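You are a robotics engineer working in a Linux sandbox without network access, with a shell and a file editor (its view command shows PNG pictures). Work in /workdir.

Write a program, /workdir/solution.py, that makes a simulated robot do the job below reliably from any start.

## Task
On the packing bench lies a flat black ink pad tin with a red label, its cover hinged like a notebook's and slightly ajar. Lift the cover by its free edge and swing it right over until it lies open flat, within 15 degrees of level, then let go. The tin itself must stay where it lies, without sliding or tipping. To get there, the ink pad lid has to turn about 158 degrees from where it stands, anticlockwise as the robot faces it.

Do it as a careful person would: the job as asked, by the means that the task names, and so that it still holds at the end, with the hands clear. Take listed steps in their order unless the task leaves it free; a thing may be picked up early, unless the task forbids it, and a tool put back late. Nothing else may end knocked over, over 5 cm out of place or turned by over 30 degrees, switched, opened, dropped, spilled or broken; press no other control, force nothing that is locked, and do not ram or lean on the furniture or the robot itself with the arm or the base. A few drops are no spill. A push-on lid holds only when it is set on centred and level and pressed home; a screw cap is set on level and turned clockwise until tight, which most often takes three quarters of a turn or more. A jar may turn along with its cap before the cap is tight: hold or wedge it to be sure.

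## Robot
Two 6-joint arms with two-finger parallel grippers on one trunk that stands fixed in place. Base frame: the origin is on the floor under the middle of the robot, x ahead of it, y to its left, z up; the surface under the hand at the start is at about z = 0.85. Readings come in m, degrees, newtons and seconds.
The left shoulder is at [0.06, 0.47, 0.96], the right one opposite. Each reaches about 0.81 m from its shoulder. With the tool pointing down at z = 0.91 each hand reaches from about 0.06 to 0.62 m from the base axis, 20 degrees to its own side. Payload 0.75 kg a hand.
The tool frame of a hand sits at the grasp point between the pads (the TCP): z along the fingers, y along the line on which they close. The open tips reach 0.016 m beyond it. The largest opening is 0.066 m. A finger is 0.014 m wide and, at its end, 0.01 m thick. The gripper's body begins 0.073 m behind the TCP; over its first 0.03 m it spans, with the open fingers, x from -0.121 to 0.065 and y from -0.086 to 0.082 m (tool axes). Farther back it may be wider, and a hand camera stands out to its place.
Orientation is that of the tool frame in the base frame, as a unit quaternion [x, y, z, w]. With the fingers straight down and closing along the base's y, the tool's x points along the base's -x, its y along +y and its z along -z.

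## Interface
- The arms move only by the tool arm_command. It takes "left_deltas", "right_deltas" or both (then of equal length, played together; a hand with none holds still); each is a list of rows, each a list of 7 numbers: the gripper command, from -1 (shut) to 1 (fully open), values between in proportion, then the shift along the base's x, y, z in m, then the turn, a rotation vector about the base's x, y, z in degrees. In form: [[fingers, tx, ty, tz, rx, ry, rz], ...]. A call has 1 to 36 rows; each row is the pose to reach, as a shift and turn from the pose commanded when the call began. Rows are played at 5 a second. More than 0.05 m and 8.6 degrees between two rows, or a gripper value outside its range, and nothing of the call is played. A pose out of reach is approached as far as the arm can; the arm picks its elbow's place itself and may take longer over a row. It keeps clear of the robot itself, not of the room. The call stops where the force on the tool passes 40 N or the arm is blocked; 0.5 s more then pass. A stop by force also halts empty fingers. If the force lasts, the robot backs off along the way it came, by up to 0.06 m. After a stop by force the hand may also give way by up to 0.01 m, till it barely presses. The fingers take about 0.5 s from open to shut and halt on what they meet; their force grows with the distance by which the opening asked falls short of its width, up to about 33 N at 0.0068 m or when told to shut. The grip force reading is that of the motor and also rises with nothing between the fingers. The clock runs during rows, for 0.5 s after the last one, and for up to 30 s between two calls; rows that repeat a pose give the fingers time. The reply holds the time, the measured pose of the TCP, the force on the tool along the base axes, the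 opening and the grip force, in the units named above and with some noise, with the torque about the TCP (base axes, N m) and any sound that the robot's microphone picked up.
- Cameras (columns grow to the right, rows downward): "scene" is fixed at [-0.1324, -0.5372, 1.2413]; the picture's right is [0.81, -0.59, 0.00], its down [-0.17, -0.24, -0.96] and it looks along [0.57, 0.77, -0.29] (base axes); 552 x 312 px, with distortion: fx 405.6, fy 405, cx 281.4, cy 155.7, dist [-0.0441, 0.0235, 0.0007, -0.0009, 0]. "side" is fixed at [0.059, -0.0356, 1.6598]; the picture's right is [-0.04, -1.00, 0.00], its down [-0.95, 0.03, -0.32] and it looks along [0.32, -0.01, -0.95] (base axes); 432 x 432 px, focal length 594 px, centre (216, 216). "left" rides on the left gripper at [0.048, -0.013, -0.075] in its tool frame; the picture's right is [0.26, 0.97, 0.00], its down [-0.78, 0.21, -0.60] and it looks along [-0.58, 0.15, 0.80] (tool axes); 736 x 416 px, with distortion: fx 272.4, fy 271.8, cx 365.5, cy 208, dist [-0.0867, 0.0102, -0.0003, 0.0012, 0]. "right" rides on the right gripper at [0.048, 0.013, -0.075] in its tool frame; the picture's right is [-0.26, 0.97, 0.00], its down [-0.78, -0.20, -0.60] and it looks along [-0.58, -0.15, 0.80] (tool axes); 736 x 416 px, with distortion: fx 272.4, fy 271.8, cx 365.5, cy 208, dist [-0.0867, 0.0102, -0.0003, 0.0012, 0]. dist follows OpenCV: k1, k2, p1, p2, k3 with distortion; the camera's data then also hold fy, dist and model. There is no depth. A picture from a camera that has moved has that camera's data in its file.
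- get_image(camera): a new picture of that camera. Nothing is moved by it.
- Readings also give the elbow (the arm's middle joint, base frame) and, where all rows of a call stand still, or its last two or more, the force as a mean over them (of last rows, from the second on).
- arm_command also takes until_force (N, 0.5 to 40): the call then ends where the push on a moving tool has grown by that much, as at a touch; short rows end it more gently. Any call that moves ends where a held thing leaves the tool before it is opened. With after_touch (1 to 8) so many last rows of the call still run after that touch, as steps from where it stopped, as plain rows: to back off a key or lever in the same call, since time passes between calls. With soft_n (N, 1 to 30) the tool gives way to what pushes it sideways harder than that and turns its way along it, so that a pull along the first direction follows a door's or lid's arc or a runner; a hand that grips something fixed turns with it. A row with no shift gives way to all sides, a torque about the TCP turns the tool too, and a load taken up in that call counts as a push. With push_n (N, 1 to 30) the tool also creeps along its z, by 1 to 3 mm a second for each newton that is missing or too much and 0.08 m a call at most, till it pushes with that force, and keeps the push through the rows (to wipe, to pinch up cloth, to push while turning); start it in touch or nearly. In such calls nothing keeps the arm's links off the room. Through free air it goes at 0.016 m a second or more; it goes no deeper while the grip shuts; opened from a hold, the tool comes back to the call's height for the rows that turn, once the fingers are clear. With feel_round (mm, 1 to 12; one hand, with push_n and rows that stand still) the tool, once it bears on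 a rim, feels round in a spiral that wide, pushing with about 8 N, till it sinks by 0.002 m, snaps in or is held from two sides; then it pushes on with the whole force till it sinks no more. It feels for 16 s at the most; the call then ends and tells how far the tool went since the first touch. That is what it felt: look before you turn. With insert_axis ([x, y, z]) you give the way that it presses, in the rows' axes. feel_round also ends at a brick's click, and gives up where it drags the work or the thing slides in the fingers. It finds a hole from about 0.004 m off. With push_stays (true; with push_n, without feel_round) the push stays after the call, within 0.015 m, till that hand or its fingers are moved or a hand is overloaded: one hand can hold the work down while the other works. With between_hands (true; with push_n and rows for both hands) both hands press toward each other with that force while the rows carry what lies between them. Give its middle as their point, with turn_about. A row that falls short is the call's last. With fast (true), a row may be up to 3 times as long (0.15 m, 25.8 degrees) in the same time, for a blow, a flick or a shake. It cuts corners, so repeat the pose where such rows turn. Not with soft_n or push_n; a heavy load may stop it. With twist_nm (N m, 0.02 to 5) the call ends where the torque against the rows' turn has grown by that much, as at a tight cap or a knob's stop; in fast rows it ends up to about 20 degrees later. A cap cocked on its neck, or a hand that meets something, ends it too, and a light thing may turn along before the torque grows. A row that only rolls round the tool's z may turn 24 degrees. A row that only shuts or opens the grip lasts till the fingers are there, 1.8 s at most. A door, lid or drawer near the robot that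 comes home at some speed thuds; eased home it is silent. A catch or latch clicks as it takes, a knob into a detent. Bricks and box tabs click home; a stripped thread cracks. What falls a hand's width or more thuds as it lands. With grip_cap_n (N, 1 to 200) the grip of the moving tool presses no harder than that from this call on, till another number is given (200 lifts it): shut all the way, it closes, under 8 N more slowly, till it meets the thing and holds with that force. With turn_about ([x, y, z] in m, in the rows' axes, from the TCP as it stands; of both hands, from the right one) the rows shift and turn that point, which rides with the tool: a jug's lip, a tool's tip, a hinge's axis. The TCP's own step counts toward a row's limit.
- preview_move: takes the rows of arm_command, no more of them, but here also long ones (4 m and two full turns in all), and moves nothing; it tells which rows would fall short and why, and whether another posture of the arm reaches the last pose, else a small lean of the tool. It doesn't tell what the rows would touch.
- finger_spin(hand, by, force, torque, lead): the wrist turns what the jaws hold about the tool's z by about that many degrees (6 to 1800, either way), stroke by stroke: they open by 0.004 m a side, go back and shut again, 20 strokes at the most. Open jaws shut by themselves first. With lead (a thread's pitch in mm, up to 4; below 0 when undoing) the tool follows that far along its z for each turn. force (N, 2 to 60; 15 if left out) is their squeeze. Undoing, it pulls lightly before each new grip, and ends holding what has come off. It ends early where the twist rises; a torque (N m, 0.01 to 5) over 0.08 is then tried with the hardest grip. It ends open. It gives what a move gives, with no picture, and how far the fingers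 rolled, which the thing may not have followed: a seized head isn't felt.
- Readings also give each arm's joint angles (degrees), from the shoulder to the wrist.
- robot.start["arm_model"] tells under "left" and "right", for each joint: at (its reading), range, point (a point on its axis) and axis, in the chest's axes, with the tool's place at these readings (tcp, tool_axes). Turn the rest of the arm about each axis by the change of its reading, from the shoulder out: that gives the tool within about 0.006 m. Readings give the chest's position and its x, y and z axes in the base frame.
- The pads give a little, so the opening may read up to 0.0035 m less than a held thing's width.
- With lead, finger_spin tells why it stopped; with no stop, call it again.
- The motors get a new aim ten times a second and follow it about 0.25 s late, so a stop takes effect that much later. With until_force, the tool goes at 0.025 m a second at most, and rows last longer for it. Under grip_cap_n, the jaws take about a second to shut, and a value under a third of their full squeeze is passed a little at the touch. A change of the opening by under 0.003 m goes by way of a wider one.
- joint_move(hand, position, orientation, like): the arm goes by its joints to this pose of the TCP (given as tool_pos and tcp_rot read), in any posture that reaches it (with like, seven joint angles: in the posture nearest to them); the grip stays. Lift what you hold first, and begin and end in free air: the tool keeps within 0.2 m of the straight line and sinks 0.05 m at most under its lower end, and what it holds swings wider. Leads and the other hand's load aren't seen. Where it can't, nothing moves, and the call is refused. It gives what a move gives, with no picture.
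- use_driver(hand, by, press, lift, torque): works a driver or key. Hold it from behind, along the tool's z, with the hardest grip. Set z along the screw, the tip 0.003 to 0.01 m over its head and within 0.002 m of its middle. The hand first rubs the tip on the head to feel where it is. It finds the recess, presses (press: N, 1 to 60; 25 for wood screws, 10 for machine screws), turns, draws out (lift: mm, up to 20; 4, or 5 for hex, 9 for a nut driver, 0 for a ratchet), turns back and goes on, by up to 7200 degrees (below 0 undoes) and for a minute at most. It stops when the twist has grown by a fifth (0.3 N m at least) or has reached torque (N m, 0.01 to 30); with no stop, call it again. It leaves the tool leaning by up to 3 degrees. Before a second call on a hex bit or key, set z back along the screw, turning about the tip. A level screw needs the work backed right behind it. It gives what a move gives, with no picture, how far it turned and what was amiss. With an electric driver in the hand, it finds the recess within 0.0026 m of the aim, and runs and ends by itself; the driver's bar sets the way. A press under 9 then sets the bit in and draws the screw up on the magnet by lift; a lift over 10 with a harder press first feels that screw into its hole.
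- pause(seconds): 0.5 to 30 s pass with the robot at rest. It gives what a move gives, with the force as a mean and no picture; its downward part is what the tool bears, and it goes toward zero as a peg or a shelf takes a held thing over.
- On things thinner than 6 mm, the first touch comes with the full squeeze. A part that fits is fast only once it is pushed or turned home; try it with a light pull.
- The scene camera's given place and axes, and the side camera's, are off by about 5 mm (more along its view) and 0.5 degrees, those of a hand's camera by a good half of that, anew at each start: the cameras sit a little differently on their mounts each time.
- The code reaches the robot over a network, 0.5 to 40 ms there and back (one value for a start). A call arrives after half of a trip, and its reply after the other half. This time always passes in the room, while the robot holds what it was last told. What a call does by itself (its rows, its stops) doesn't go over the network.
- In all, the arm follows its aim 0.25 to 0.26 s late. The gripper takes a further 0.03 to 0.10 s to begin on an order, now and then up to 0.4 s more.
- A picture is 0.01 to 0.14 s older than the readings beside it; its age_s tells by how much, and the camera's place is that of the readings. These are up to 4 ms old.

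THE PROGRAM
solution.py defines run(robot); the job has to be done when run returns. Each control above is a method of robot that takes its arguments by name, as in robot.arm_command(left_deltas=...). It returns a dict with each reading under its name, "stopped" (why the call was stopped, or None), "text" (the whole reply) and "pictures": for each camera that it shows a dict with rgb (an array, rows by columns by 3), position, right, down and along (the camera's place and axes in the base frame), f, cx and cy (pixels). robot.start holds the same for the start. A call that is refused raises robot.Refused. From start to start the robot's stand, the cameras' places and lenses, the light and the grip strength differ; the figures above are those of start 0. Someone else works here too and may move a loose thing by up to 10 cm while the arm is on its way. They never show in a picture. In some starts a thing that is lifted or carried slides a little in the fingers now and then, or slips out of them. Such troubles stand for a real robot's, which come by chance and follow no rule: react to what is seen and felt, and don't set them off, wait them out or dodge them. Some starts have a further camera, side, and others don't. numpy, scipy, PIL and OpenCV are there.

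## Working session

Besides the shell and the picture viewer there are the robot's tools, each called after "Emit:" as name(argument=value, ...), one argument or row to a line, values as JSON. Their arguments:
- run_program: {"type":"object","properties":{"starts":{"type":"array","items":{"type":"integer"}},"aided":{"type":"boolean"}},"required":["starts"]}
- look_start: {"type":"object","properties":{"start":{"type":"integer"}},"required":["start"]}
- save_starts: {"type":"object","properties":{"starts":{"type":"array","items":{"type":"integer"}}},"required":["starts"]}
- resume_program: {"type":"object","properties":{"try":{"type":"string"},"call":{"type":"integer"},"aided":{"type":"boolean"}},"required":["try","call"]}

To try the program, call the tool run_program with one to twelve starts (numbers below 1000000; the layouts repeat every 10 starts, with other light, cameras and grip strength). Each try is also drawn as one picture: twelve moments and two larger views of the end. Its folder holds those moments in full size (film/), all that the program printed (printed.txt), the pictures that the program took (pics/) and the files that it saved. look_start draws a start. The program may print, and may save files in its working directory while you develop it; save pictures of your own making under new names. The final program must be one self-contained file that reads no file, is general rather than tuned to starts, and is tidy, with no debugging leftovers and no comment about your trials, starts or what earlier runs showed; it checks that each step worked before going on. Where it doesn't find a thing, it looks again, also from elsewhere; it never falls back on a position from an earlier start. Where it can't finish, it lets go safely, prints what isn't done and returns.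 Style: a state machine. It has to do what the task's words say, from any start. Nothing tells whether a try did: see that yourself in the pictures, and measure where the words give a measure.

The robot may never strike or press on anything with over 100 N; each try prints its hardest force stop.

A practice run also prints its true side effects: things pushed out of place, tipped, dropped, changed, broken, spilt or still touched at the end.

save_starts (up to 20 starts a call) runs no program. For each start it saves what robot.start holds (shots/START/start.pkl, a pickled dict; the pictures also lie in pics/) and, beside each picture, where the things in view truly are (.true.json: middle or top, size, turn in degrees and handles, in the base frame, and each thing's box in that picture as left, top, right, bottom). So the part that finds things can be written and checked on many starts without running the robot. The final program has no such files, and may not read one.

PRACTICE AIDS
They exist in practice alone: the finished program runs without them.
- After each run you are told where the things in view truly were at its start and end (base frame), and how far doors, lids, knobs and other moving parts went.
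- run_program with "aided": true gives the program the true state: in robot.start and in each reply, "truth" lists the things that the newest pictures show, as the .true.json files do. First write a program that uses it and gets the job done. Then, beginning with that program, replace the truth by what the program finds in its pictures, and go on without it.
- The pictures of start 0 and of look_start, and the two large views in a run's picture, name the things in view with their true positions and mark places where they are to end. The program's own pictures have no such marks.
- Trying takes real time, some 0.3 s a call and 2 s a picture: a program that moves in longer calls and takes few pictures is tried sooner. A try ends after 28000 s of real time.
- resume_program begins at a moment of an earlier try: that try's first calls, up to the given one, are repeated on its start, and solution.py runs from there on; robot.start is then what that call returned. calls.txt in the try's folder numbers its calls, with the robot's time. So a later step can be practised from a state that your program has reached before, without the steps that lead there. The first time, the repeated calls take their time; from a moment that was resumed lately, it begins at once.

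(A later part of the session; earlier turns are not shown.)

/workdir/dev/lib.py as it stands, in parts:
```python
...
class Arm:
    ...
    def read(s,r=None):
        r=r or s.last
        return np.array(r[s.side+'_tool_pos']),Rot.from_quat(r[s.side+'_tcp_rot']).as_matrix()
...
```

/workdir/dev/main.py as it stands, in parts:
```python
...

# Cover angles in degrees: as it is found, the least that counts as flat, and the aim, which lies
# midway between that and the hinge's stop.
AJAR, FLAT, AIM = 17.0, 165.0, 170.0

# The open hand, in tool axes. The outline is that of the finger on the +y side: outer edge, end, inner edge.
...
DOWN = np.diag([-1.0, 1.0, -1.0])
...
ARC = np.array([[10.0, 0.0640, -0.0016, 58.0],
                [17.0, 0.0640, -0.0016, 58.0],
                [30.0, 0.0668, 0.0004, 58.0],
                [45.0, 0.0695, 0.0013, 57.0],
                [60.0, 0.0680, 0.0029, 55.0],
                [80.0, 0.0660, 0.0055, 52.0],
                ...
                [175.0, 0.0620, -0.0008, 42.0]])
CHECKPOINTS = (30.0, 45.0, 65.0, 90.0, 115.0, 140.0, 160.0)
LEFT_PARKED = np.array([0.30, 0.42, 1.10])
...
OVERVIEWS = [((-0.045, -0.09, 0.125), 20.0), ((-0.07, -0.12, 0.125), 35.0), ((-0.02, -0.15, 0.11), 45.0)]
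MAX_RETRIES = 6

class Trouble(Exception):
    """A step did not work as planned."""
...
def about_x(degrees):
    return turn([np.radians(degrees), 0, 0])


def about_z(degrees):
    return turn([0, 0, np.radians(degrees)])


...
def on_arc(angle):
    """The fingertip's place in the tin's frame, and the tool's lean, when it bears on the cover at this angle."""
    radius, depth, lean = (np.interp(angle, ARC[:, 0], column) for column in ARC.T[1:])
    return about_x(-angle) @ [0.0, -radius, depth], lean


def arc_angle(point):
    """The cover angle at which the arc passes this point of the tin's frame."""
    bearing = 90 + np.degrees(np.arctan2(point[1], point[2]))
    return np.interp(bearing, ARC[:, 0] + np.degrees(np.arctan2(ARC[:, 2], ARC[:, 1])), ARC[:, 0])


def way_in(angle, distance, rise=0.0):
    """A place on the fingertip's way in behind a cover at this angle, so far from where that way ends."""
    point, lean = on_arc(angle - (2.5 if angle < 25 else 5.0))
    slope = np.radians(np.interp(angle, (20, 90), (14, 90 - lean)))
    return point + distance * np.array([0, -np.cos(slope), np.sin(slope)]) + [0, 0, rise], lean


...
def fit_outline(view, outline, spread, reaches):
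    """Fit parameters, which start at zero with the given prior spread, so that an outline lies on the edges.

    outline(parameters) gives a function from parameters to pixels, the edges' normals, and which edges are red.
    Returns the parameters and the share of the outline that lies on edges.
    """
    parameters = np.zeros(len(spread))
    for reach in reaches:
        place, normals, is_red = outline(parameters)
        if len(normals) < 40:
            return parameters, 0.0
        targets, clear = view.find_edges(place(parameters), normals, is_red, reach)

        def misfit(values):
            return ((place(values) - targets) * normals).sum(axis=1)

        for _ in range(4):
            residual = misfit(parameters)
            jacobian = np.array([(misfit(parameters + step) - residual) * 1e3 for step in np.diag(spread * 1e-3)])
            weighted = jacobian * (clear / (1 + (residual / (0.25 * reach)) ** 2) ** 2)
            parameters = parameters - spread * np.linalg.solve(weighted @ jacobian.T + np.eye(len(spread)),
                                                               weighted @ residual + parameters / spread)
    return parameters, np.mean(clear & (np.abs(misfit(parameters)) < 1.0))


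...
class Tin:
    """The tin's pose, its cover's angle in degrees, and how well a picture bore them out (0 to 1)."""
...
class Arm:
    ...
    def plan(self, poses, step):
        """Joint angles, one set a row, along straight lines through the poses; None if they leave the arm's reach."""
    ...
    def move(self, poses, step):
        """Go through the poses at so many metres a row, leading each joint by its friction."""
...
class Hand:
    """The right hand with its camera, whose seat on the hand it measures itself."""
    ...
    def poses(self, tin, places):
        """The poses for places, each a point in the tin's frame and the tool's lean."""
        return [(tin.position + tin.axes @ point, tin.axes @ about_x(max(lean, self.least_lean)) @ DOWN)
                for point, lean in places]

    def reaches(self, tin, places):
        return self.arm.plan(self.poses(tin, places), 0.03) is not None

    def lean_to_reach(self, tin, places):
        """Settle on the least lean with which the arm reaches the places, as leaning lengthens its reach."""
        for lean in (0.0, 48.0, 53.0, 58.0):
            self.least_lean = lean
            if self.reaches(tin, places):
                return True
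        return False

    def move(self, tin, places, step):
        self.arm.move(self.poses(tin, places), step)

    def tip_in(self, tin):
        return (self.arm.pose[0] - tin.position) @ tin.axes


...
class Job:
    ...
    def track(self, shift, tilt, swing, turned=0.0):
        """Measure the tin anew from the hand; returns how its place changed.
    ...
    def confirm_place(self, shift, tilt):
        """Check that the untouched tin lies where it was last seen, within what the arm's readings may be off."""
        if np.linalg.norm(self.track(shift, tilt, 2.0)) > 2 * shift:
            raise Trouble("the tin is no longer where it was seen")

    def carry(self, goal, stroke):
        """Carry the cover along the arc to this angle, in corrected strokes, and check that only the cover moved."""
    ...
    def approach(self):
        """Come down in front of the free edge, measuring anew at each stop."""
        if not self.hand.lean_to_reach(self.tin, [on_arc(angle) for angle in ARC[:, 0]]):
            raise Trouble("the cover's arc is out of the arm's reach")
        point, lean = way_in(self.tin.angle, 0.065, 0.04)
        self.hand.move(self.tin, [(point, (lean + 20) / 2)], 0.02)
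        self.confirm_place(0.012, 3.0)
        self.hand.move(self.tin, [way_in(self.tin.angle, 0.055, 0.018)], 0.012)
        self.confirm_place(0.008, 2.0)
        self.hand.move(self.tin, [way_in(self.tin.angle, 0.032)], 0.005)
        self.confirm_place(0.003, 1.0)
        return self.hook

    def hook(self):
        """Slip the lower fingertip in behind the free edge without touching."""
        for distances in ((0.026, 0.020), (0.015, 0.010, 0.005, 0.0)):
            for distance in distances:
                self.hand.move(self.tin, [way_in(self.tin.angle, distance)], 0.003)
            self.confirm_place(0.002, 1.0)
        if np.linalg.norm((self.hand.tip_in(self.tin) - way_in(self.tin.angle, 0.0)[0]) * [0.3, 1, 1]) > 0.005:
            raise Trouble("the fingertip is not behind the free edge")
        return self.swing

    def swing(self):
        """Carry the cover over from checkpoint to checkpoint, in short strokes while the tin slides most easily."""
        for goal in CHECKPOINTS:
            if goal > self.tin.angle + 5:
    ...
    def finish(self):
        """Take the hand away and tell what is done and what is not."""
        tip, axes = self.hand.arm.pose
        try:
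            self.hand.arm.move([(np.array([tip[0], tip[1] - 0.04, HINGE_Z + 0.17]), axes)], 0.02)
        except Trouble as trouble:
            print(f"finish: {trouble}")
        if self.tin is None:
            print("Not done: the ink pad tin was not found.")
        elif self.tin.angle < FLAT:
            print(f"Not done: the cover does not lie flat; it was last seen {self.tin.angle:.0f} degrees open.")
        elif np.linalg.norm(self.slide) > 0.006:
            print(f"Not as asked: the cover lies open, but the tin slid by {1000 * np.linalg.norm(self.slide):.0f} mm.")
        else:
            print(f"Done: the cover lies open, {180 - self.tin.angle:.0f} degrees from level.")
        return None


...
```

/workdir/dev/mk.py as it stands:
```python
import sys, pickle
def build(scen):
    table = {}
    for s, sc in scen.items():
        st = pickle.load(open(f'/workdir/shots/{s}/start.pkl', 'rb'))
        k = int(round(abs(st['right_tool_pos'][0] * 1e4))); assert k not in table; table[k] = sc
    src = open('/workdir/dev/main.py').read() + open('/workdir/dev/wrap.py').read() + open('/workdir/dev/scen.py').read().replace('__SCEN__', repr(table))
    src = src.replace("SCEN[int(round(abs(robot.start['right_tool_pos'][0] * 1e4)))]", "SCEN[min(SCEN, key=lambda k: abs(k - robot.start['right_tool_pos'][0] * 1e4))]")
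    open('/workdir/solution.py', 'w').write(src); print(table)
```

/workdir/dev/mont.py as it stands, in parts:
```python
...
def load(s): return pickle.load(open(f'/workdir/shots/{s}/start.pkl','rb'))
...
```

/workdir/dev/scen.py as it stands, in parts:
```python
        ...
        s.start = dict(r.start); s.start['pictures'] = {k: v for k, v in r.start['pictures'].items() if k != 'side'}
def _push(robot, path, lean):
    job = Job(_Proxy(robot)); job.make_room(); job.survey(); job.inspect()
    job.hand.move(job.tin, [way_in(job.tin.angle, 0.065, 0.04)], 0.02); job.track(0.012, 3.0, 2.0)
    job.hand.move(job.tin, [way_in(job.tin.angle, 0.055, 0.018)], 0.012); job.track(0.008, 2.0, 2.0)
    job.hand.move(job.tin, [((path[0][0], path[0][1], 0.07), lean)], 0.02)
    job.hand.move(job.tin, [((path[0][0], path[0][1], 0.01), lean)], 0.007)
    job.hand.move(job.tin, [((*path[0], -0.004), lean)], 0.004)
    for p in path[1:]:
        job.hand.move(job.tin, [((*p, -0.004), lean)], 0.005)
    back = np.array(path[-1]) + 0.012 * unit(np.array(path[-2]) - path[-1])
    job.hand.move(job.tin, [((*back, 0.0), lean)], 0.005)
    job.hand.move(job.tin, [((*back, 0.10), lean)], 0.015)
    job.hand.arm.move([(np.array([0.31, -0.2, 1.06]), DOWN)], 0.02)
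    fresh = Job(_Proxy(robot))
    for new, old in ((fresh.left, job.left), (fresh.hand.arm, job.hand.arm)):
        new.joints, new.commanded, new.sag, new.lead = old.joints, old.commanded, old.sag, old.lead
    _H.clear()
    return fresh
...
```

```bash
cd /workdir/dev; cat > st.py <<'E'
import re, glob, numpy as np, main as M
np.set_printoptions(precision=2, suppress=True, linewidth=200)
E=[];L=[]
for f in sorted(glob.glob('../runs/0[01][0189]_start*/dev.txt')):
    if int(f.split('/')[2][:3])<8: continue
    seq=[]; 
    for l in open(f):
        if l.startswith('   mv'):
            a=[np.array(x.split(),float) for x in re.findall(r'\[([^\]]*)\]',l)]
            if 55<np.hypot(*a[0][1:])<75 and abs(a[0][0])<.1: seq.append((a[0],a[1]))
            else: seq.append(None)
        if l.startswith('TRK') and 'lid' in l:
            m=re.match(r'TRK\s+([\d.]+)->\s*([\d.]+)',l); g,s=float(m[1]),float(m[2])
            rn=np.array(re.search(r'rn \[([^\]]*)\]',l)[1].split(),float); lid=float(re.search(r"'lid': ([\d.]+)",l)[1])
            tip=M.about_x(-s)@rn/1000
            if g>=159 and abs(rn[2])<10: L.append((int(f.split('/')[2][:3]),g,s,lid,M.arc_angle(tip)))
    for a,b in zip(seq,seq[1:]):
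        if a and b:
            n=lambda p:np.array([0,p[2],-p[1]])/np.hypot(p[1],p[2])
            E.append((np.degrees(np.arctan2(b[0][1],b[0][2]))+90,a[1]@n(a[0]),b[1]@n(b[0])))
E=np.array(E)
for lo,hi in((10,45),(45,70),(70,145),(145,162),(162,180)):
    e=E[(E[:,0]>=lo)&(E[:,0]<hi)]; print(lo,hi,len(e),'mean',e[:,2].mean().round(2),'sd',e[:,2].std().round(2),'max',e[:,2].max().round(1),'min',e[:,2].min().round(1),'slope',np.polyfit(e[:,1],e[:,2],1)[0].round(2))
L=np.array(L)
for r in L: print(r, 'true-arc %.1f seen-arc %.1f'%(r[3]-r[4], r[2]-r[4]))
E
python st.py
```

```text
10 45 257 mean -0.44 sd 1.07 max 3.0 min -4.4 slope 0.01
45 70 174 mean 0.08 sd 0.71 max 2.7 min -2.2 slope -0.11
70 145 222 mean -0.09 sd 0.55 max 1.2 min -1.8 slope -0.16
145 162 52 mean 0.42 sd 0.93 max 4.7 min -1.4 slope -0.12
162 180 76 mean -0.01 sd 1.26 max 4.6 min -2.7 slope -0.55
[  8.   160.   160.6  161.2  160.36] true-arc 0.8 seen-arc 0.2
[  8.   167.5  170.3  171.2  170.03] true-arc 1.2 seen-arc 0.3
[  8.   160.   161.6  161.9  161.64] true-arc 0.3 seen-arc -0.0
[  8.   167.8  167.2  167.2  167.11] true-arc 0.1 seen-arc 0.1
[  8.   169.5  170.1  170.2  170.12] true-arc 0.1 seen-arc -0.0
[  8.   160.   161.8  162.3  160.28] true-arc 2.0 seen-arc 1.5
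[  8.   167.9  166.7  167.1  165.28] true-arc 1.8 seen-arc 1.4
[  8.   169.4  171.5  171.6  171.31] true-arc 0.3 seen-arc 0.2
[  8.  160.  161.3 161.8 161.3] true-arc 0.5 seen-arc -0.0
[  8.   167.7  167.5  167.9  167.35] true-arc 0.6 seen-arc 0.2
[  8.   169.6  168.5  168.9  168.39] true-arc 0.5 seen-arc 0.1
[  8.   169.9  171.1  171.5  170.95] true-arc 0.5 seen-arc 0.1
[  8.   160.   160.5  160.8  160.56] true-arc 0.2 seen-arc -0.1
[  8.  167.5 167.8 168.  167.9] true-arc 0.1 seen-arc -0.1
[  8.   169.7  170.9  171.6  170.93] true-arc 0.7 seen-arc -0.0
[  8.   160.   160.4  161.   160.23] true-arc 0.8 seen-arc 0.2
[  8.   167.5  168.5  169.   168.39] true-arc 0.6 seen-arc 0.1
[  8.   169.9  170.9  171.4  170.82] true-arc 0.6 seen-arc 0.1
[  9.   160.   161.8  162.1  161.86] true-arc 0.2 seen-arc -0.1
[  9.   167.2  167.2  167.4  167.33] true-arc 0.1 seen-arc -0.1
[  9.   168.8  168.1  168.2  167.93] true-arc 0.3 seen-arc 0.2
[  9.   169.1  172.8  173.1  172.79] true-arc 0.3 seen-arc 0.0
[  9.   160.   160.6  160.9  160.48] true-arc 0.4 seen-arc 0.1
[  9.   166.8  167.5  168.   167.24] true-arc 0.8 seen-arc 0.3
[  9.   168.9  170.2  170.5  170.02] true-arc 0.5 seen-arc 0.2
[  9.   160.   161.5  161.8  161.52] true-arc 0.3 seen-arc -0.0
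[  9.   167.1  166.   166.3  165.62] true-arc 0.7 seen-arc 0.4
[  9.   168.5  170.4  170.8  170.25] true-arc 0.5 seen-arc 0.1
[  9.   160.   161.8  162.2  161.96] true-arc 0.2 seen-arc -0.2
[  9.   167.2  166.6  166.9  166.64] true-arc 0.3 seen-arc -0.0
[  9.   168.6  168.4  168.7  168.38] true-arc 0.3 seen-arc 0.0
[  9.   169.2  171.6  172.   171.52] true-arc 0.5 seen-arc 0.1
[  9.   160.   161.6  161.8  161.42] true-arc 0.4 seen-arc 0.2
[  9.   167.1  166.8  167.1  166.75] true-arc 0.3 seen-arc 0.0
[  9.   168.7  167.   167.1  166.06] true-arc 1.0 seen-arc 0.9
[  9.   168.8  171.8  172.   171.65] true-arc 0.4 seen-arc 0.2
[  9.   160.   160.9  161.3  160.82] true-arc 0.5 seen-arc 0.1
[  9.   166.9  167.   167.2  166.98] true-arc 0.2 seen-arc 0.0
[  9.   168.7  171.4  171.7  171.28] true-arc 0.4 seen-arc 0.1
[  9.   160.   161.1  161.3  161.05] true-arc 0.2 seen-arc 0.0
[  9.   167.   166.8  166.9  166.75] true-arc 0.1 seen-arc 0.0
[  9.   168.7  170.6  170.9  170.48] true-arc 0.4 seen-arc 0.1
[  9.   160.   161.2  161.5  161.06] true-arc 0.4 seen-arc 0.1
[  9.   167.   167.6  167.9  167.25] true-arc 0.6 seen-arc 0.3
[  9.   168.9  167.7  167.9  167.16] true-arc 0.7 seen-arc 0.5
[  9.   169.   171.3  171.5  171.06] true-arc 0.4 seen-arc 0.2
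[  9.   160.   161.5  162.2  161.49] true-arc 0.7 seen-arc 0.0
[  9.   167.1  168.5  168.9  168.39] true-arc 0.5 seen-arc 0.1
[  9.   169.2  169.1  169.5  168.76] true-arc 0.7 seen-arc 0.3
[  9.   160.   161.7  162.1  161.64] true-arc 0.5 seen-arc 0.1
[  9.   167.2  165.7  166.2  165.38] true-arc 0.8 seen-arc 0.3
[  9.   168.4  170.6  171.1  170.37] true-arc 0.7 seen-arc 0.2
[ 10.   160.   160.6  161.   160.48] true-arc 0.5 seen-arc 0.1
[ 10.   169.9  171.7  172.2  171.52] true-arc 0.7 seen-arc 0.2
[ 10.   160.   162.5  162.3  162.47] true-arc -0.2 seen-arc 0.0
[ 10.  170.  170.7 170.4 170.5] true-arc -0.1 seen-arc 0.2
[ 10.   160.   160.3  160.   160.12] true-arc -0.1 seen-arc 0.2
[ 10.   169.8  169.   168.8  168.76] true-arc 0.0 seen-arc 0.2
[ 10.   160.   160.1  159.9  160.13] true-arc -0.2 seen-arc -0.0
[ 10.   170.1  172.1  171.9  171.99] true-arc -0.1 seen-arc 0.1
[ 10.   160.   161.5  161.6  161.53] true-arc 0.1 seen-arc -0.0
[ 10.   170.   168.8  168.7  168.73] true-arc -0.0 seen-arc 0.1
[ 10.   160.   160.9  160.9  160.82] true-arc 0.1 seen-arc 0.1
[ 10.   169.9  171.1  171.1  170.95] true-arc 0.1 seen-arc 0.1
[ 11.   160.   160.2  161.   160.33] true-arc 0.7 seen-arc -0.1
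[ 11.   170.1  170.1  170.8  170.02] true-arc 0.8 seen-arc 0.1
[ 11.   160.   160.9  161.7  160.92] true-arc 0.8 seen-arc -0.0
[ 11.  170.  175.3 175.  175. ] true-arc 0.0 seen-arc 0.3
[ 11.   160.   162.3  162.6  162.33] true-arc 0.3 seen-arc -0.0
[ 11.  170.  168.6 168.7 168.5] true-arc 0.2 seen-arc 0.1
[ 11.   160.   161.1  161.   159.57] true-arc 1.4 seen-arc 1.5
[ 11.   162.5  162.5  161.3  157.77] true-arc 3.5 seen-arc 4.7
[ 11.  167.  167.8 166.7 167.8] true-arc -1.1 seen-arc 0.0
[ 11.  160.  160.  160.4 159.9] true-arc 0.5 seen-arc 0.1
[ 11.   169.9  169.9  170.2  169.47] true-arc 0.7 seen-arc 0.4
[ 11.   160.   161.2  161.8  161.05] true-arc 0.7 seen-arc 0.1
[ 11.   169.9  170.6  170.9  170.48] true-arc 0.4 seen-arc 0.1
```

```bash
cd /workdir/dev; python - <<'E'
s=open('main.py').read()
s=s.replace('''        for _ in range(4):
            if self.tin.angle > FLAT + 2:
                break
            lead = np.clip(self.tin.angle - arc_angle(self.hand.tip_in(self.tin)), -3, 3)
            self.carry(AIM - lead, 7.0)
        return self.let_go
''','''        for goal in AIM + np.arange(4.0):
            if self.tin.angle > FLAT + 2.5:
                break
            self.carry(goal, 18.0)
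        return self.let_go
''')
s=s.replace("AJAR, FLAT, AIM = 17.0, 165.0, 170.0","AJAR, FLAT, AIM = 17.0, 165.0, 169.5")
s=s.replace("CHECKPOINTS = (30.0, 45.0, 65.0, 90.0, 115.0, 140.0, 160.0)","CHECKPOINTS = (30.0, 45.0, 65.0, 90.0, 115.0, 135.0, 156.0)")
open('main.py','w').write(s)
E
cat > tr3.py <<'E'
import main as M, numpy as np, pickle
class R: pass
r=R(); r.start=pickle.load(open('../shots/0/start.pkl','rb'))
for yaw in (0,-20,20):
  print('yaw',yaw)
  for x in (0.26,0.30,0.36,0.42,0.46):
    row=[]
    for y in (-0.3,-0.25,-0.2,-0.15,-0.1,0,0.04,0.06,0.08,0.1,0.12,0.14):
        h=M.Hand(r); tin=M.Tin(np.array([x,y+.036,.86]),M.about_z(yaw),17.)
        ov=[p for p in M.OVERVIEWS if h.reaches(tin,[p])]
        if not ov: row.append('noov'); continue
        h.arm.joints=h.arm.plan(h.poses(tin,[ov[0]]),0.03)[-1]
        ok=h.lean_to_reach(tin,[M.on_arc(a) for a in M.ARC[:,0]])
        if ok:
            p,l=M.way_in(17,.065,.04)
            seq=[(p,(l+20)/2),M.way_in(17,.055,.018),M.way_in(17,.032)]+[M.on_arc(a) for a in M.ARC[:,0]]
            a=h.reaches(tin,seq); b=h.reaches(tin,seq+[(M.on_arc(170)[0]+[0,-.002,.02],42),((-0.05,-0.04,0.11),30)])
            row.append('%d/%2d%s'%(M.OVERVIEWS.index(ov[0]),h.least_lean,'' if b else ('!' if a else '!!')))
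        else: row.append('--')
    print(x,' '.join('%6s'%c for c in row))
E
python tr3.py
```

```text
yaw 0
0.26   0/ 0   0/ 0   0/ 0   0/ 0   0/ 0   0/ 0   0/ 0   0/ 0   0/ 0   0/ 0   0/48   0/53
0.3   0/ 0   0/ 0   0/ 0   0/ 0   0/ 0   0/ 0   0/ 0   0/ 0   0/ 0   0/48   0/53   0/58
0.36   0/ 0   0/ 0   0/ 0   0/ 0   0/ 0   0/ 0   0/ 0   0/ 0   0/48   0/53     --     --
0.42   0/ 0   0/ 0   0/ 0   0/ 0   0/ 0   0/ 0   0/48   0/53     --     --     --     --
0.46   0/ 0   0/ 0   0/ 0   0/ 0   0/ 0   0/48   0/58     --     --     --     --     --
yaw -20
0.26     --     --     -- 0/ 0!!   0/ 0 0/58!!   0/ 0     --     --     --     --     --
0.3     -- 0/ 0!!   0/ 0   0/ 0   0/ 0   0/ 0   0/ 0   0/ 0   0/ 0   0/ 0     --     --
0.36   0/ 0   0/ 0   0/ 0   0/ 0   0/ 0   0/ 0   0/ 0   0/ 0   0/48   0/53   1/58     --
0.42   0/ 0   0/ 0   0/ 0   0/ 0   0/ 0   0/ 0   0/48   0/48  0/53!     --     --     --
0.46   0/ 0   0/ 0   0/ 0   0/ 0   0/ 0   0/ 0   0/53   0/58     --     --     --     --
yaw 20
0.26   0/ 0   0/ 0   0/ 0   0/ 0   0/ 0   0/ 0   0/ 0   0/ 0   0/ 0   0/ 0   0/53   0/58
0.3   0/ 0   0/ 0   0/ 0   0/ 0   0/ 0   0/ 0   0/ 0   0/ 0   0/ 0  0/48!   0/58     --
0.36   0/ 0   0/ 0   0/ 0   0/ 0   0/ 0   0/ 0   0/ 0   0/48   0/58     --     --     --
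0.42   0/ 0   0/ 0   0/ 0   0/ 0   0/ 0   0/ 0   0/58     --     --     --     --     --
0.46   0/ 0   0/ 0   0/ 0   0/ 0   0/ 0   0/58     --     --     --     --   noov   noov
```

```bash
cd /workdir/dev; python - <<'E'
from mk import build
build({1:dict(push=([(0,-0.09),(0,0.012)],35.)),
 0:dict(push=([(0,0.025),(0,-0.075)],8.)),
 2:dict(push=([(0.04,-0.09),(0.04,-0.05)],35.)),
 3:dict(push=([(-0.04,-0.09),(-0.04,-0.05)],35.)),
 4:dict(push=([(0.08,-0.034),(-0.015,-0.034)],25.)),
 5:dict(push=([(-0.08,-0.034),(-0.005,-0.034)],25.))})
E
```

```text
{3463: {'push': ([(0, -0.09), (0, 0.012)], 35.0)}, 3125: {'push': ([(0, 0.025), (0, -0.075)], 8.0)}, 3199: {'push': ([(0.04, -0.09), (0.04, -0.05)], 35.0)}, 2991: {'push': ([(-0.04, -0.09), (-0.04, -0.05)], 35.0)}, 3332: {'push': ([(0.08, -0.034), (-0.015, -0.034)], 25.0)}, 3291: {'push': ([(-0.08, -0.034), (-0.005, -0.034)], 25.0)}}
```

Emit:
run_program(
  starts=[0,1,2,3,4,5],
  aided=true,
)

```text
start 0: the program ran to its end; ended at 88 s after 69 calls; force stops 0; side effects: ink pad was pushed out of place; picture: runs/012_start0/film.png
truly, at the start (base frame, m): ink pad lid middle [0.36, -0.098, 0.877], turned to 17.4 degrees (shut 0.0, open 175.0); red ink pad middle [0.36, -0.098, 0.857], turned 0.0 degrees; pink tampon box middle [0.555, 0.16, 0.9], turned -87.0 degrees; pink tampon box middle [0.57, 0.0, 0.9], turned -99.0 degrees; scale power switch middle [0.489, -0.362, 0.872], turned to -9.0 degrees (shut -9.0, open 9.0); yellow pad pack middle [0.69, 0.14, 0.904], turned -95.0 degrees; yellow pad pack middle [0.64, 0.32, 0.904], turned -76.0 degrees; blue liner pack middle [0.71, -0.04, 0.891], turned -86.0 degrees; bench scale middle [0.575, -0.42, 0.859], turned -90.0 degrees
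truly, at the end (base frame, m): ink pad lid middle [0.363, -0.105, 0.861], turned to 171.3 degrees (shut 0.0, open 175.0); red ink pad middle [0.363, -0.179, 0.857], turned 0.0 degrees; scale power switch middle [0.489, -0.362, 0.872], turned to -9.0 degrees (shut -9.0, open 9.0); pink tampon box middle [0.57, 0.0, 0.9], turned -99.0 degrees; bench scale middle [0.575, -0.42, 0.859], turned -90.0 degrees; yellow pad pack middle [0.64, 0.32, 0.904], turned -76.0 degrees; pink tampon box middle [0.555, 0.16, 0.9], turned -87.0 degrees
truly, parts that move: ink pad lid turns from 0 (shut) to 175 (open) degrees: 17.4 at the start, 14 to 171.3 on the way, 171.3 at the end; scale power switch turns from -9 (shut) to 9 (open) degrees: -9 at the start, -9 to -9 on the way, -9 at the end; bench scale tare button slides from 0 (shut) to 2 (open) mm: -0 at the start, -0 to -0 on the way, -0 at the end; printer power switch turns from -9 (shut) to 9 (open) degrees: -9 at the start, -9 to -9 on the way, -9 at the end
scenario {'push': ([(0, 0.025), (0, -0.075)], 8.0)} /workdir/runs/012_start0
Done: the cover lies open, 8 degrees from level.
max slide 4.1 yaw 0.0 tilt 0 at ([0.362, -0.183, 0.857], 0.0, 0)
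slide [ 2.  -0.1] seat 1.0 lean 0.0 cpu 8

start 1: the program ran to its end; ended at 113 s after 90 calls; force stops 0; side effects: ink pad was pushed out of place; picture: runs/012_start1/film.png
truly, at the start (base frame, m): ink pad lid middle [0.36, 0.002, 0.877], turned to 17.4 degrees (shut 0.0, open 175.0); red ink pad middle [0.36, 0.002, 0.857], turned 0.0 degrees; pink tampon box middle [0.555, 0.26, 0.9], turned -87.0 degrees; pink tampon box middle [0.57, 0.1, 0.9], turned -99.0 degrees; yellow pad pack middle [0.69, 0.24, 0.904], turned -95.0 degrees; yellow pad pack middle [0.64, 0.42, 0.904], turned -76.0 degrees; bench scale middle [0.575, -0.32, 0.859], turned -90.0 degrees; blue liner pack middle [0.71, 0.06, 0.891], turned -86.0 degrees
truly, at the end (base frame, m): ink pad lid middle [0.361, 0.169, 0.858], turned to 175.0 degrees (shut 0.0, open 175.0); red ink pad middle [0.36, 0.094, 0.857], turned -1.0 degrees; pink tampon box middle [0.57, 0.1, 0.9], turned -99.0 degrees; pink tampon box middle [0.555, 0.26, 0.9], turned -87.0 degrees; yellow pad pack middle [0.64, 0.42, 0.904], turned -76.0 degrees; scale power switch middle [0.489, -0.262, 0.872], turned to -9.0 degrees (shut -9.0, open 9.0); blue liner pack middle [0.71, 0.06, 0.891], turned -86.0 degrees; yellow pad pack middle [0.69, 0.24, 0.904], turned -95.0 degrees
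truly, parts that move: ink pad lid turns from 0 (shut) to 175 (open) degrees: 17.4 at the start, 12.9 to 175 on the way, 175 at the end; scale power switch turns from -9 (shut) to 9 (open) degrees: -9 at the start, -9 to -9 on the way, -9 at the end
scenario {'push': ([(0, -0.09), (0, 0.012)], 35.0)} /workdir/runs/012_start1
swing: a pose is out of the right arm's reach
Done: the cover lies open, 3 degrees from level.
max slide 6.0 yaw 1.0 tilt 0 at ([0.36, 0.088, 0.857], 0.0, 0)
slide [-1.5  0.3] seat 1.0 lean 53.0 cpu 9

start 2: the program ran to its end; ended at 82 s after 68 calls; force stops 0; side effects: none; picture: runs/012_start2/film.png
truly, at the start (base frame, m): ink pad lid middle [0.36, -0.048, 0.877], turned to 17.4 degrees (shut 0.0, open 175.0); red ink pad middle [0.36, -0.048, 0.857], turned 0.0 degrees; pink tampon box middle [0.555, 0.21, 0.9], turned -87.0 degrees; scale power switch middle [0.489, -0.312, 0.872], turned to -9.0 degrees (shut -9.0, open 9.0); pink tampon box middle [0.57, 0.05, 0.9], turned -99.0 degrees; bench scale middle [0.575, -0.37, 0.859], turned -90.0 degrees; yellow pad pack middle [0.69, 0.19, 0.904], turned -95.0 degrees; yellow pad pack middle [0.64, 0.37, 0.904], turned -76.0 degrees; blue liner pack middle [0.71, 0.01, 0.891], turned -86.0 degrees
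truly, at the end (base frame, m): ink pad lid middle [0.342, 0.042, 0.862], turned to 168.8 degrees (shut 0.0, open 175.0); red ink pad middle [0.357, -0.031, 0.857], turned 12.0 degrees; pink tampon box middle [0.57, 0.05, 0.9], turned -99.0 degrees; scale power switch middle [0.489, -0.312, 0.872], turned to -9.0 degrees (shut -9.0, open 9.0); pink tampon box middle [0.555, 0.21, 0.9], turned -87.0 degrees; yellow pad pack middle [0.64, 0.37, 0.904], turned -76.0 degrees; blue liner pack middle [0.71, 0.01, 0.891], turned -86.0 degrees; bench scale middle [0.575, -0.37, 0.859], turned -90.0 degrees
truly, parts that move: ink pad lid turns from 0 (shut) to 175 (open) degrees: 17.4 at the start, 16 to 168.8 on the way, 168.8 at the end; scale power switch turns from -9 (shut) to 9 (open) degrees: -9 at the start, -9 to -9 on the way, -9 at the end; reader power switch turns from -9 (shut) to 9 (open) degrees: -9 at the start, -9 to -9 on the way, -9 at the end
scenario {'push': ([(0.04, -0.09), (0.04, -0.05)], 35.0)} /workdir/runs/012_start2
Done: the cover lies open, 10 degrees from level.
max slide 2.8 yaw 1.0 tilt 0 at ([0.356, -0.031, 0.857], 11.0, 0)
slide [ 2.5 -3. ] seat 1.0 lean 0.0 cpu 6

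start 3: the program ran to its end; ended at 83 s after 67 calls; force stops 0; side effects: none; picture: runs/012_start3/film.png
truly, at the start (base frame, m): ink pad lid middle [0.36, -0.098, 0.877], turned to 17.4 degrees (shut 0.0, open 175.0); red ink pad middle [0.36, -0.098, 0.857], turned 0.0 degrees; pink tampon box middle [0.57, 0.0, 0.9], turned -99.0 degrees; pink tampon box middle [0.555, 0.16, 0.9], turned -87.0 degrees; scale power switch middle [0.489, -0.362, 0.872], turned to -9.0 degrees (shut -9.0, open 9.0); bench scale tare button middle [0.489, -0.475, 0.869], slid to -0.0 (shut 0.0, open 0.002); yellow pad pack middle [0.69, 0.14, 0.904], turned -95.0 degrees; bench scale middle [0.575, -0.42, 0.859], turned -90.0 degrees
truly, at the end (base frame, m): ink pad lid middle [0.379, -0.005, 0.862], turned to 169.5 degrees (shut 0.0, open 175.0); red ink pad middle [0.365, -0.078, 0.857], turned -11.0 degrees; pink tampon box middle [0.57, 0.0, 0.9], turned -99.0 degrees; scale power switch middle [0.489, -0.362, 0.872], turned to -9.0 degrees (shut -9.0, open 9.0); pink tampon box middle [0.555, 0.16, 0.9], turned -87.0 degrees; blue liner pack middle [0.71, -0.04, 0.891], turned -86.0 degrees; yellow pad pack middle [0.64, 0.32, 0.904], turned -76.0 degrees
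truly, parts that move: ink pad lid turns from 0 (shut) to 175 (open) degrees: 17.4 at the start, 16.6 to 169.5 on the way, 169.5 at the end; scale power switch turns from -9 (shut) to 9 (open) degrees: -9 at the start, -9 to -9 on the way, -9 at the end; bench scale tare button slides from 0 (shut) to 2 (open) mm: -0 at the start, -0 to -0 on the way, -0 at the end
scenario {'push': ([(-0.04, -0.09), (-0.04, -0.05)], 35.0)} /workdir/runs/012_start3
Done: the cover lies open, 9 degrees from level.
max slide 1.0 yaw 0.0 tilt 0 at ([0.365, -0.079, 0.857], -11.0, 0)
slide [ 2.6 -4. ] seat 1.0 lean 0.0 cpu 7

start 4: the program ran to its end; ended at 196 s after 156 calls; force stops 0; side effects: ink pad was pushed out of place; picture: runs/012_start4/film.png
truly, at the start (base frame, m): ink pad lid middle [0.36, 0.002, 0.877], turned to 17.4 degrees (shut 0.0, open 175.0); red ink pad middle [0.36, 0.002, 0.857], turned 0.0 degrees; scale power switch middle [0.489, -0.262, 0.872], turned to -9.0 degrees (shut -9.0, open 9.0); pink tampon box middle [0.555, 0.26, 0.9], turned -87.0 degrees; bench scale tare button middle [0.489, -0.375, 0.869], slid to -0.0 (shut 0.0, open 0.002); pink tampon box middle [0.57, 0.1, 0.9], turned -99.0 degrees; bench scale middle [0.575, -0.32, 0.859], turned -90.0 degrees; blue liner pack middle [0.71, 0.06, 0.891], turned -86.0 degrees
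truly, at the end (base frame, m): ink pad lid middle [0.295, 0.064, 0.866], turned to 0.3 degrees (shut 0.0, open 175.0); red ink pad middle [0.295, 0.067, 0.857], turned -5.0 degrees; pink tampon box middle [0.57, 0.1, 0.9], turned -99.0 degrees; scale power switch middle [0.489, -0.262, 0.872], turned to -9.0 degrees (shut -9.0, open 9.0); pink tampon box middle [0.555, 0.26, 0.9], turned -87.0 degrees; yellow pad pack middle [0.64, 0.42, 0.904], turned -76.0 degrees; bench scale tare button middle [0.489, -0.375, 0.869], slid to -0.0 (shut 0.0, open 0.002); bench scale middle [0.575, -0.32, 0.859], turned -90.0 degrees
truly, parts that move: ink pad lid turns from 0 (shut) to 175 (open) degrees: 17.4 at the start, 0.3 to 17.4 on the way, 0.3 at the end; scale power switch turns from -9 (shut) to 9 (open) degrees: -9 at the start, -9 to -9 on the way, -9 at the end; bench scale tare button slides from 0 (shut) to 2 (open) mm: -0 at the start, -0 to -0 on the way, -0 at the end; reader power switch turns from -9 (shut) to 9 (open) degrees: -9 at the start, -9 to -9 on the way, -9 at the end
scenario {'push': ([(0.08, -0.034), (-0.015, -0.034)], 25.0)} /workdir/runs/012_start4
hook: the tin is no longer where it was seen
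hook: the tin is no longer where it was seen
hook: the tin is no longer where it was seen
hook: the tin is no longer where it was seen
hook: the tin is no longer where it was seen
hook: the tin is no longer where it was seen
hook: the tin is no longer where it was seen
Not done: the cover does not lie flat; it was last seen -0 degrees open.
max slide 57.6 yaw 2.0 tilt 0 at ([0.287, 0.01, 0.857], -7.0, 0)
slide [0. 0.] seat 1.0 lean 0.0 cpu 18

start 5: the program ran to its end; ended at 196 s after 157 calls; force stops 0; side effects: ink pad was pushed out of place; picture: runs/012_start5/film.png
truly, at the start (base frame, m): ink pad lid middle [0.36, -0.048, 0.877], turned to 17.4 degrees (shut 0.0, open 175.0); red ink pad middle [0.36, -0.048, 0.857], turned 0.0 degrees; scale power switch middle [0.489, -0.312, 0.872], turned to -9.0 degrees (shut -9.0, open 9.0); pink tampon box middle [0.57, 0.05, 0.9], turned -99.0 degrees; pink tampon box middle [0.555, 0.21, 0.9], turned -87.0 degrees; bench scale middle [0.575, -0.37, 0.859], turned -90.0 degrees; blue liner pack middle [0.71, 0.01, 0.891], turned -86.0 degrees
truly, at the end (base frame, m): ink pad lid middle [0.418, 0.011, 0.866], turned to -0.0 degrees (shut 0.0, open 175.0); red ink pad middle [0.418, 0.014, 0.857], turned 4.0 degrees; pink tampon box middle [0.57, 0.05, 0.9], turned -99.0 degrees; scale power switch middle [0.489, -0.312, 0.872], turned to -9.0 degrees (shut -9.0, open 9.0); blue liner pack middle [0.71, 0.01, 0.891], turned -86.0 degrees; pink tampon box middle [0.555, 0.21, 0.9], turned -87.0 degrees; bench scale middle [0.575, -0.37, 0.859], turned -90.0 degrees; yellow pad pack middle [0.64, 0.37, 0.904], turned -76.0 degrees; yellow pad pack middle [0.69, 0.19, 0.904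], turned -95.0 degrees; reader power switch middle [0.823, -0.13, 0.888], turned to -9.0 degrees (shut -9.0, open 9.0); reader clear key middle [0.823, -0.205, 0.887], slid to -0.0 (shut 0.0, open 0.003)
truly, parts that move: ink pad lid turns from 0 (shut) to 175 (open) degrees: 17.4 at the start, -0 to 17.4 on the way, -0 at the end; scale power switch turns from -9 (shut) to 9 (open) degrees: -9 at the start, -9 to -9 on the way, -9 at the end; bench scale tare button slides from 0 (shut) to 2 (open) mm: -0 at the start, -0 to -0 on the way, -0 at the end; reader power switch turns from -9 (shut) to 9 (open) degrees: -9 at the start, -9 to -9 on the way, -9 at the end; reader clear key slides from 0 (shut) to 3 (open) mm: -0 at the start, -0 to -0 on the way, -0 at the end
scenario {'push': ([(-0.08, -0.034), (-0.005, -0.034)], 25.0)} /workdir/runs/012_start5
hook: the tin is no longer where it was seen
hook: the tin is no longer where it was seen
hook: the tin is no longer where it was seen
hook: the tin is no longer where it was seen
hook: the tin is no longer where it was seen
hook: the tin is no longer where it was seen
hook: the tin is no longer where it was seen
Not done: the cover does not lie flat; it was last seen -0 degrees open.
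max slide 58.0 yaw 1.0 tilt 0 at ([0.418, -0.044, 0.857], 3.0, 0)
slide [0. 0.] seat 1.0 lean 0.0 cpu 20
```

```bash
cd /workdir/runs; f(){ sed -E 's/ sag .*//; s/ off \[[^]]*\]//' $1/dev.txt; }; f 012_start0 | sed -n '17,46p' | cut -c1-170; echo; f 012_start1 | sed -n '17,200p' | grep -v '^   mv' | cut -c1-170;  f 012_start1 | tail -14 | cut -c1-170
```

```text
TRK  14.0-> 13.9 q0.98 d1.1 P [ 344.3 -133.8  862.4] rn [   0.1 -124.6   14.9] {'lid': 14.1, 'tin': ([0.362, -0.183, 0.857], 0.0, 0)}
   mv [  0.  -94.1  18.8] err [-0.7  1.   2. ]
TRK  13.9-> 13.8 q0.95 d0.6 P [ 344.9 -134.   862.3] rn [ -1.3 -95.2  -2.3] {'lid': 14.1, 'tin': ([0.362, -0.183, 0.857], 0.0, 0)}
   mv [  0.  -88.3  17.3] err [-0.6  0.5 -0.7]
   mv [  0.  -82.5  15.9] err [-0.7  0.5  0.7]
TRK  13.8-> 13.8 q0.94 d0.2 P [ 344.8 -134.1  862.2] rn [ -0.6 -83.4  -3.5] {'lid': 14.1, 'tin': ([0.362, -0.183, 0.857], 0.0, 0)}
   mv [  0.  -77.6  14.6] err [ 0.3 -0.1 -0.2]
   mv [  0.  -72.8  13.4] err [-0.9 -0.  -0. ]
   mv [  0.  -67.9  12.2] err [ 0.3  0.1 -0. ]
   mv [  0.  -63.1  11. ] err [ 0.9 -0.3  0.1]
TRK  13.8-> 13.6 q0.94 d1.4 P [ 345.6 -133.   862.1] rn [ -0.1 -65.1  -4.4] {'lid': 14.0, 'tin': ([0.363, -0.182, 0.857], 0.0, 0)}
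   mv [  0.  -62.2  15. ] err [-0.1  0.3 -0.9]
   mv [  0.  -61.4  19.4] err [ 0.2 -0.5 -1.2]
   mv [  0.  -60.5  24.2] err [ 0.6 -0.2 -0.8]
   mv [  0.  -59.3  29. ] err [ 0.3 -0.7  0. ]
   mv [  0.  -57.7  33.7] err [-0.   0.3  0.2]
TRK  30.0-> 30.0 q0.97 d1.6 P [ 345.5 -131.4  861.9] rn [  0.1 -68.2   0.2] {'lid': 30.4, 'tin': ([0.363, -0.18, 0.857], 0.0, 0)}
   mv [  0.  -55.8  37.9] err [-0.4 -0.5 -0.4]
   mv [  0.  -53.6  42.1] err [-0.1  0.7  0.5]
   mv [  0.  -51.1  46.1] err [-0.6  0.7  0. ]
   mv [  0.  -48.2  50.1] err [ 0.1 -0.5  0.1]
TRK  45.0-> 45.4 q0.98 d0.3 P [ 345.5 -131.6  862.2] rn [ -0.  -69.8   0.9] {'lid': 45.8, 'tin': ([0.363, -0.18, 0.857], 0.0, 0)}
   mv [  0.  -44.   53.3] err [0.6 0.7 0.5]
   mv [  0.  -39.6  56.2] err [ 0.4  0.2 -0.1]
   mv [  0.  -35.   58.7] err [ 0.  -0.5 -0.9]
   mv [  0.  -30.3  60.9] err [-0.3  0.5  0.3]
   mv [  0.  -25.3  62.7] err [ 0.3 -0.2  0.2]
TRK  65.0-> 66.1 q0.99 d1.0 P [ 346.2 -132.3  862.1] rn [ -0.2 -67.5   2.7] {'lid': 66.7, 'tin': ([0.363, -0.18, 0.857], 0.0, 0)}
   mv [ 0.  -9.1 65.8] err [-1.4 -0.3  0.2]
   mv [ 0.   5.4 65.5] err [ 0.4  0.6 -0.2]

TRK  13.4-> 13.2 q0.99 d2.3 P [371.4 124.4 861.7] rn [  -1.5 -125.8   14.8] {'lid': 13.4, 'tin': ([0.36, 0.088, 0.857], 0.0, 0)}
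TRK  13.2-> 13.2 q0.98 d0.6 P [371.  124.5 861.2] rn [ -3.7 -95.   -2.9] {'lid': 13.4, 'tin': ([0.36, 0.088, 0.857], 0.0, 0)}
TRK  13.2-> 13.2 q0.97 d0.9 P [371.5 124.7 860.6] rn [ -0.9 -84.2  -2.9] {'lid': 13.4, 'tin': ([0.36, 0.088, 0.857], 0.0, 0)}
TRK  13.2-> 12.6 q0.94 d2.0 P [371.6 126.7 860.8] rn [ -1.1 -65.4  -3.3] {'lid': 12.9, 'tin': ([0.36, 0.091, 0.857], 0.0, 0)}
TRK  30.0-> 28.9 q0.98 d2.3 P [371.4 129.  860.4] rn [  0.8 -68.7   0.2] {'lid': 29.3, 'tin': ([0.36, 0.093, 0.857], 0.0, 0)}
TRK  45.0-> 49.2 q0.98 d1.1 P [371.  128.6 859.4] rn [ -0.2 -72.2   0.6] {'lid': 49.3, 'tin': ([0.36, 0.092, 0.857], -1.0, 0)}
TRK  65.0-> 65.5 q0.99 d1.8 P [371.  129.  857.7] rn [ -1.3 -69.1   3. ] {'lid': 65.9, 'tin': ([0.36, 0.093, 0.857], 0.0, 0)}
TRK  90.0-> 91.1 q0.98 d1.7 P [371.  127.8 858.9] rn [ -1.4 -64.6   5.6] {'lid': 91.4, 'tin': ([0.36, 0.094, 0.857], 0.0, 0)}
TRK 115.0->114.8 q0.89 d1.1 P [370.4 128.3 858.1] rn [ -0.6 -63.6   5.2] {'lid': 114.9, 'tin': ([0.36, 0.094, 0.857], 0.0, 0)}
swing: a pose is out of the right arm's reach
TRK 123.9->123.4 q0.96 d13.8 P [361.6 132.5 847.7] rn [  -1.8 -114.2  -80.5] {'lid': 124.9, 'tin': ([0.36, 0.094, 0.857], 0.0, 0)}
TRK 123.4->124.7 q0.94 d2.9 P [362.9 135.  848.5] rn [  2.6 -93.7 -74. ] {'lid': 124.9, 'tin': ([0.36, 0.094, 0.857], 0.0, 0)}
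TRK 124.7->125.1 q0.82 d1.1 P [362.4 134.2 849. ] rn [ -1.8 -71.6 -32.4] {'lid': 124.9, 'tin': ([0.36, 0.094, 0.857], 0.0, 0)}
TRK 125.1->125.1 q0.83 d1.3 P [361.4 134.6 849.8] rn [ -0.  -66.1 -19.3] {'lid': 124.9, 'tin': ([0.36, 0.094, 0.857], 0.0, 0)}
TRK 125.1->124.4 q0.95 d1.3 P [360.7 135.5 849.1] rn [ -0.2 -62.1   0.3] {'lid': 124.9, 'tin': ([0.36, 0.094, 0.857], 0.0, 0)}
TRK 135.0->137.2 q0.99 d1.1 P [360.1 134.9 849.9] rn [ -0.7 -62.2   3.2] {'lid': 137.0, 'tin': ([0.36, 0.094, 0.857], 0.0, 0)}
TRK 156.0->157.0 q0.99 d0.6 P [360.4 134.4 850.1] rn [ -0.5 -61.7   0. ] {'lid': 156.6, 'tin': ([0.36, 0.094, 0.857], 0.0, 0)}
TRK 169.5->172.5 q1.00 d0.3 P [360.5 134.2 850.2] rn [ -0.9 -62.6  -2.3] {'lid': 172.1, 'tin': ([0.36, 0.094, 0.857], 0.0, 0)}
TRK 172.5->176.6 q0.99 d2.5 P [362.1 135.2 851.8] rn [ -47.9   26.7 -119.6] {'lid': 175.0, 'tin': ([0.36, 0.094, 0.857], -1.0, 0)}
Done: the cover lies open, 3 degrees from level.
max slide 6.0 yaw 1.0 tilt 0 at ([0.36, 0.088, 0.857], 0.0, 0)
slide [-1.5  0.3] seat 1.0 lean 53.0 cpu 9
   mv [ 0.  42.7 47.6] err [-0.8 -1.2  0.2]
   mv [ 0.  48.1 41.6] err [-1.2 -1.  -1. ]
TRK 135.0->137.2 q0.99 d1.1 P [360.1 134.9 849.9] rn [ -0.7 -62.2   3.2] {'lid': 137.0, 'tin': ([0.36, 0.094, 0.857], 0.0, 0)}
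   mv [ 0.  54.2 32.4] err [-0.2 -0.4  0.1]
   mv [ 0.  58.1 23.8] err [-0.4 -1.7  0.5]
TRK 156.0->157.0 q0.99 d0.6 P [360.4 134.4 850.1] rn [ -0.5 -61.7   0. ] {'lid': 156.6, 'tin': ([0.36, 0.094, 0.857], 0.0, 0)}
   mv [ 0.  61.2 11.4] err [-0.9  0.4 -0.8]
TRK 169.5->172.5 q1.00 d0.3 P [360.5 134.2 850.2] rn [ -0.9 -62.6  -2.3] {'lid': 172.1, 'tin': ([0.36, 0.094, 0.857], 0.0, 0)}
   mv [-0.9 59.8 30.4] err [  2.3  -2.1 -12.4]
   mv [-50. -40. 110.] err [3.3 7.6 8. ]
TRK 172.5->176.6 q0.99 d2.5 P [362.1 135.2 851.8] rn [ -47.9   26.7 -119.6] {'lid': 175.0, 'tin': ([0.36, 0.094, 0.857], -1.0, 0)}
Done: the cover lies open, 3 degrees from level.
max slide 6.0 yaw 1.0 tilt 0 at ([0.36, 0.088, 0.857], 0.0, 0)
slide [-1.5  0.3] seat 1.0 lean 53.0 cpu 9
```

```bash
cd /workdir/dev; cp main.py main_v3b.py; python - <<'E'
s=open('main.py').read()
s=s.replace('''# Cover angles in degrees: as it is found, the least that counts as flat, and the aim, which lies
# midway between that and the hinge's stop.
AJAR, FLAT, AIM = 17.0, 165.0, 169.5
''','''# Cover angles in degrees: the least that lets the fingertip in, as it is found, the least that counts
# as flat, and the aim, which lies midway between that and the hinge's stop.
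NARROW, AJAR, FLAT, AIM = 14.0, 17.0, 165.0, 169.5
''')
s=s.replace('''        self.confirm_place(0.003, 1.0)
        return self.hook

''','''        self.confirm_place(0.003, 1.0)
        return self.hook if self.tin.angle > NARROW else self.widen_gap

    def widen_gap(self):
        """Raise a nearly shut cover by its tab, until the fingertip fits in between it and the pad."""
        start = self.tin.angle
        way = [(start - 2, radius) for radius in (0.090, 0.084, 0.080, 0.0765)]
        way += [(angle, 0.0765) for angle in np.arange(24, start, -4)[::-1]] + [(22, 0.085), (20, 0.096)]
        for angle, radius in way:
            self.hand.move(self.tin, [(about_x(-angle) @ [0, -radius, 0.001], ARC[0, 3])], 0.003)
        self.slide += self.track(0.003, 0.5, 8.0, turned=24 - start)[:2]
        if self.tin.angle < NARROW:
            raise Trouble("the tab did not raise the cover")
        return self.hook

''')
s=s.replace("MAX_RETRIES = 6","MAX_RETRIES = 4")
s=s.replace("np.linalg.norm(self.slide) > 0.006","np.linalg.norm(self.slide) > 0.01")
open('main.py','w').write(s)
s=open('scen.py').read()
s=s.replace('''def _push(robot, path, lean):''','''def _push(robot, path, lean, press=None):''')
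s=s.replace('''    job.hand.move(job.tin, [((path[0][0], path[0][1], 0.07), lean)], 0.02)
''','''    job.hand.move(job.tin, [((path[0][0], path[0][1], 0.07), lean)], 0.02)
    if press is not None:
        for z in (0.04, press + 0.005, press, 0.04, 0.1):
            job.hand.move(job.tin, [((*path[0], z), lean)], 0.004)
        return _fresh(robot, job)
''')
s=s.replace('''    job.hand.arm.move([(np.array([0.31, -0.2, 1.06]), DOWN)], 0.02)
''','''    return _fresh(robot, job)
def _fresh(robot, job):
    job.hand.arm.move([(np.array([0.31, -0.2, 1.06]), DOWN)], 0.02)
''')
open('scen.py','w').write(s)
from mk import build
build({0:dict(push=([(0,-0.055)],25.,0.010)),
 1:dict(push=([(0,-0.055)],25.,0.016)),
 2:dict(push=([(0,-0.055)],25.,0.021)),
 4:dict(push=([(0.08,-0.034),(-0.015,-0.034)],25.)),
 5:dict(push=([(-0.08,-0.034),(-0.005,-0.034)],25.))})
E
```

```text
{3125: {'push': ([(0, -0.055)], 25.0, 0.01)}, 3463: {'push': ([(0, -0.055)], 25.0, 0.016)}, 3199: {'push': ([(0, -0.055)], 25.0, 0.021)}, 3332: {'push': ([(0.08, -0.034), (-0.015, -0.034)], 25.0)}, 3291: {'push': ([(-0.08, -0.034), (-0.005, -0.034)], 25.0)}}
```

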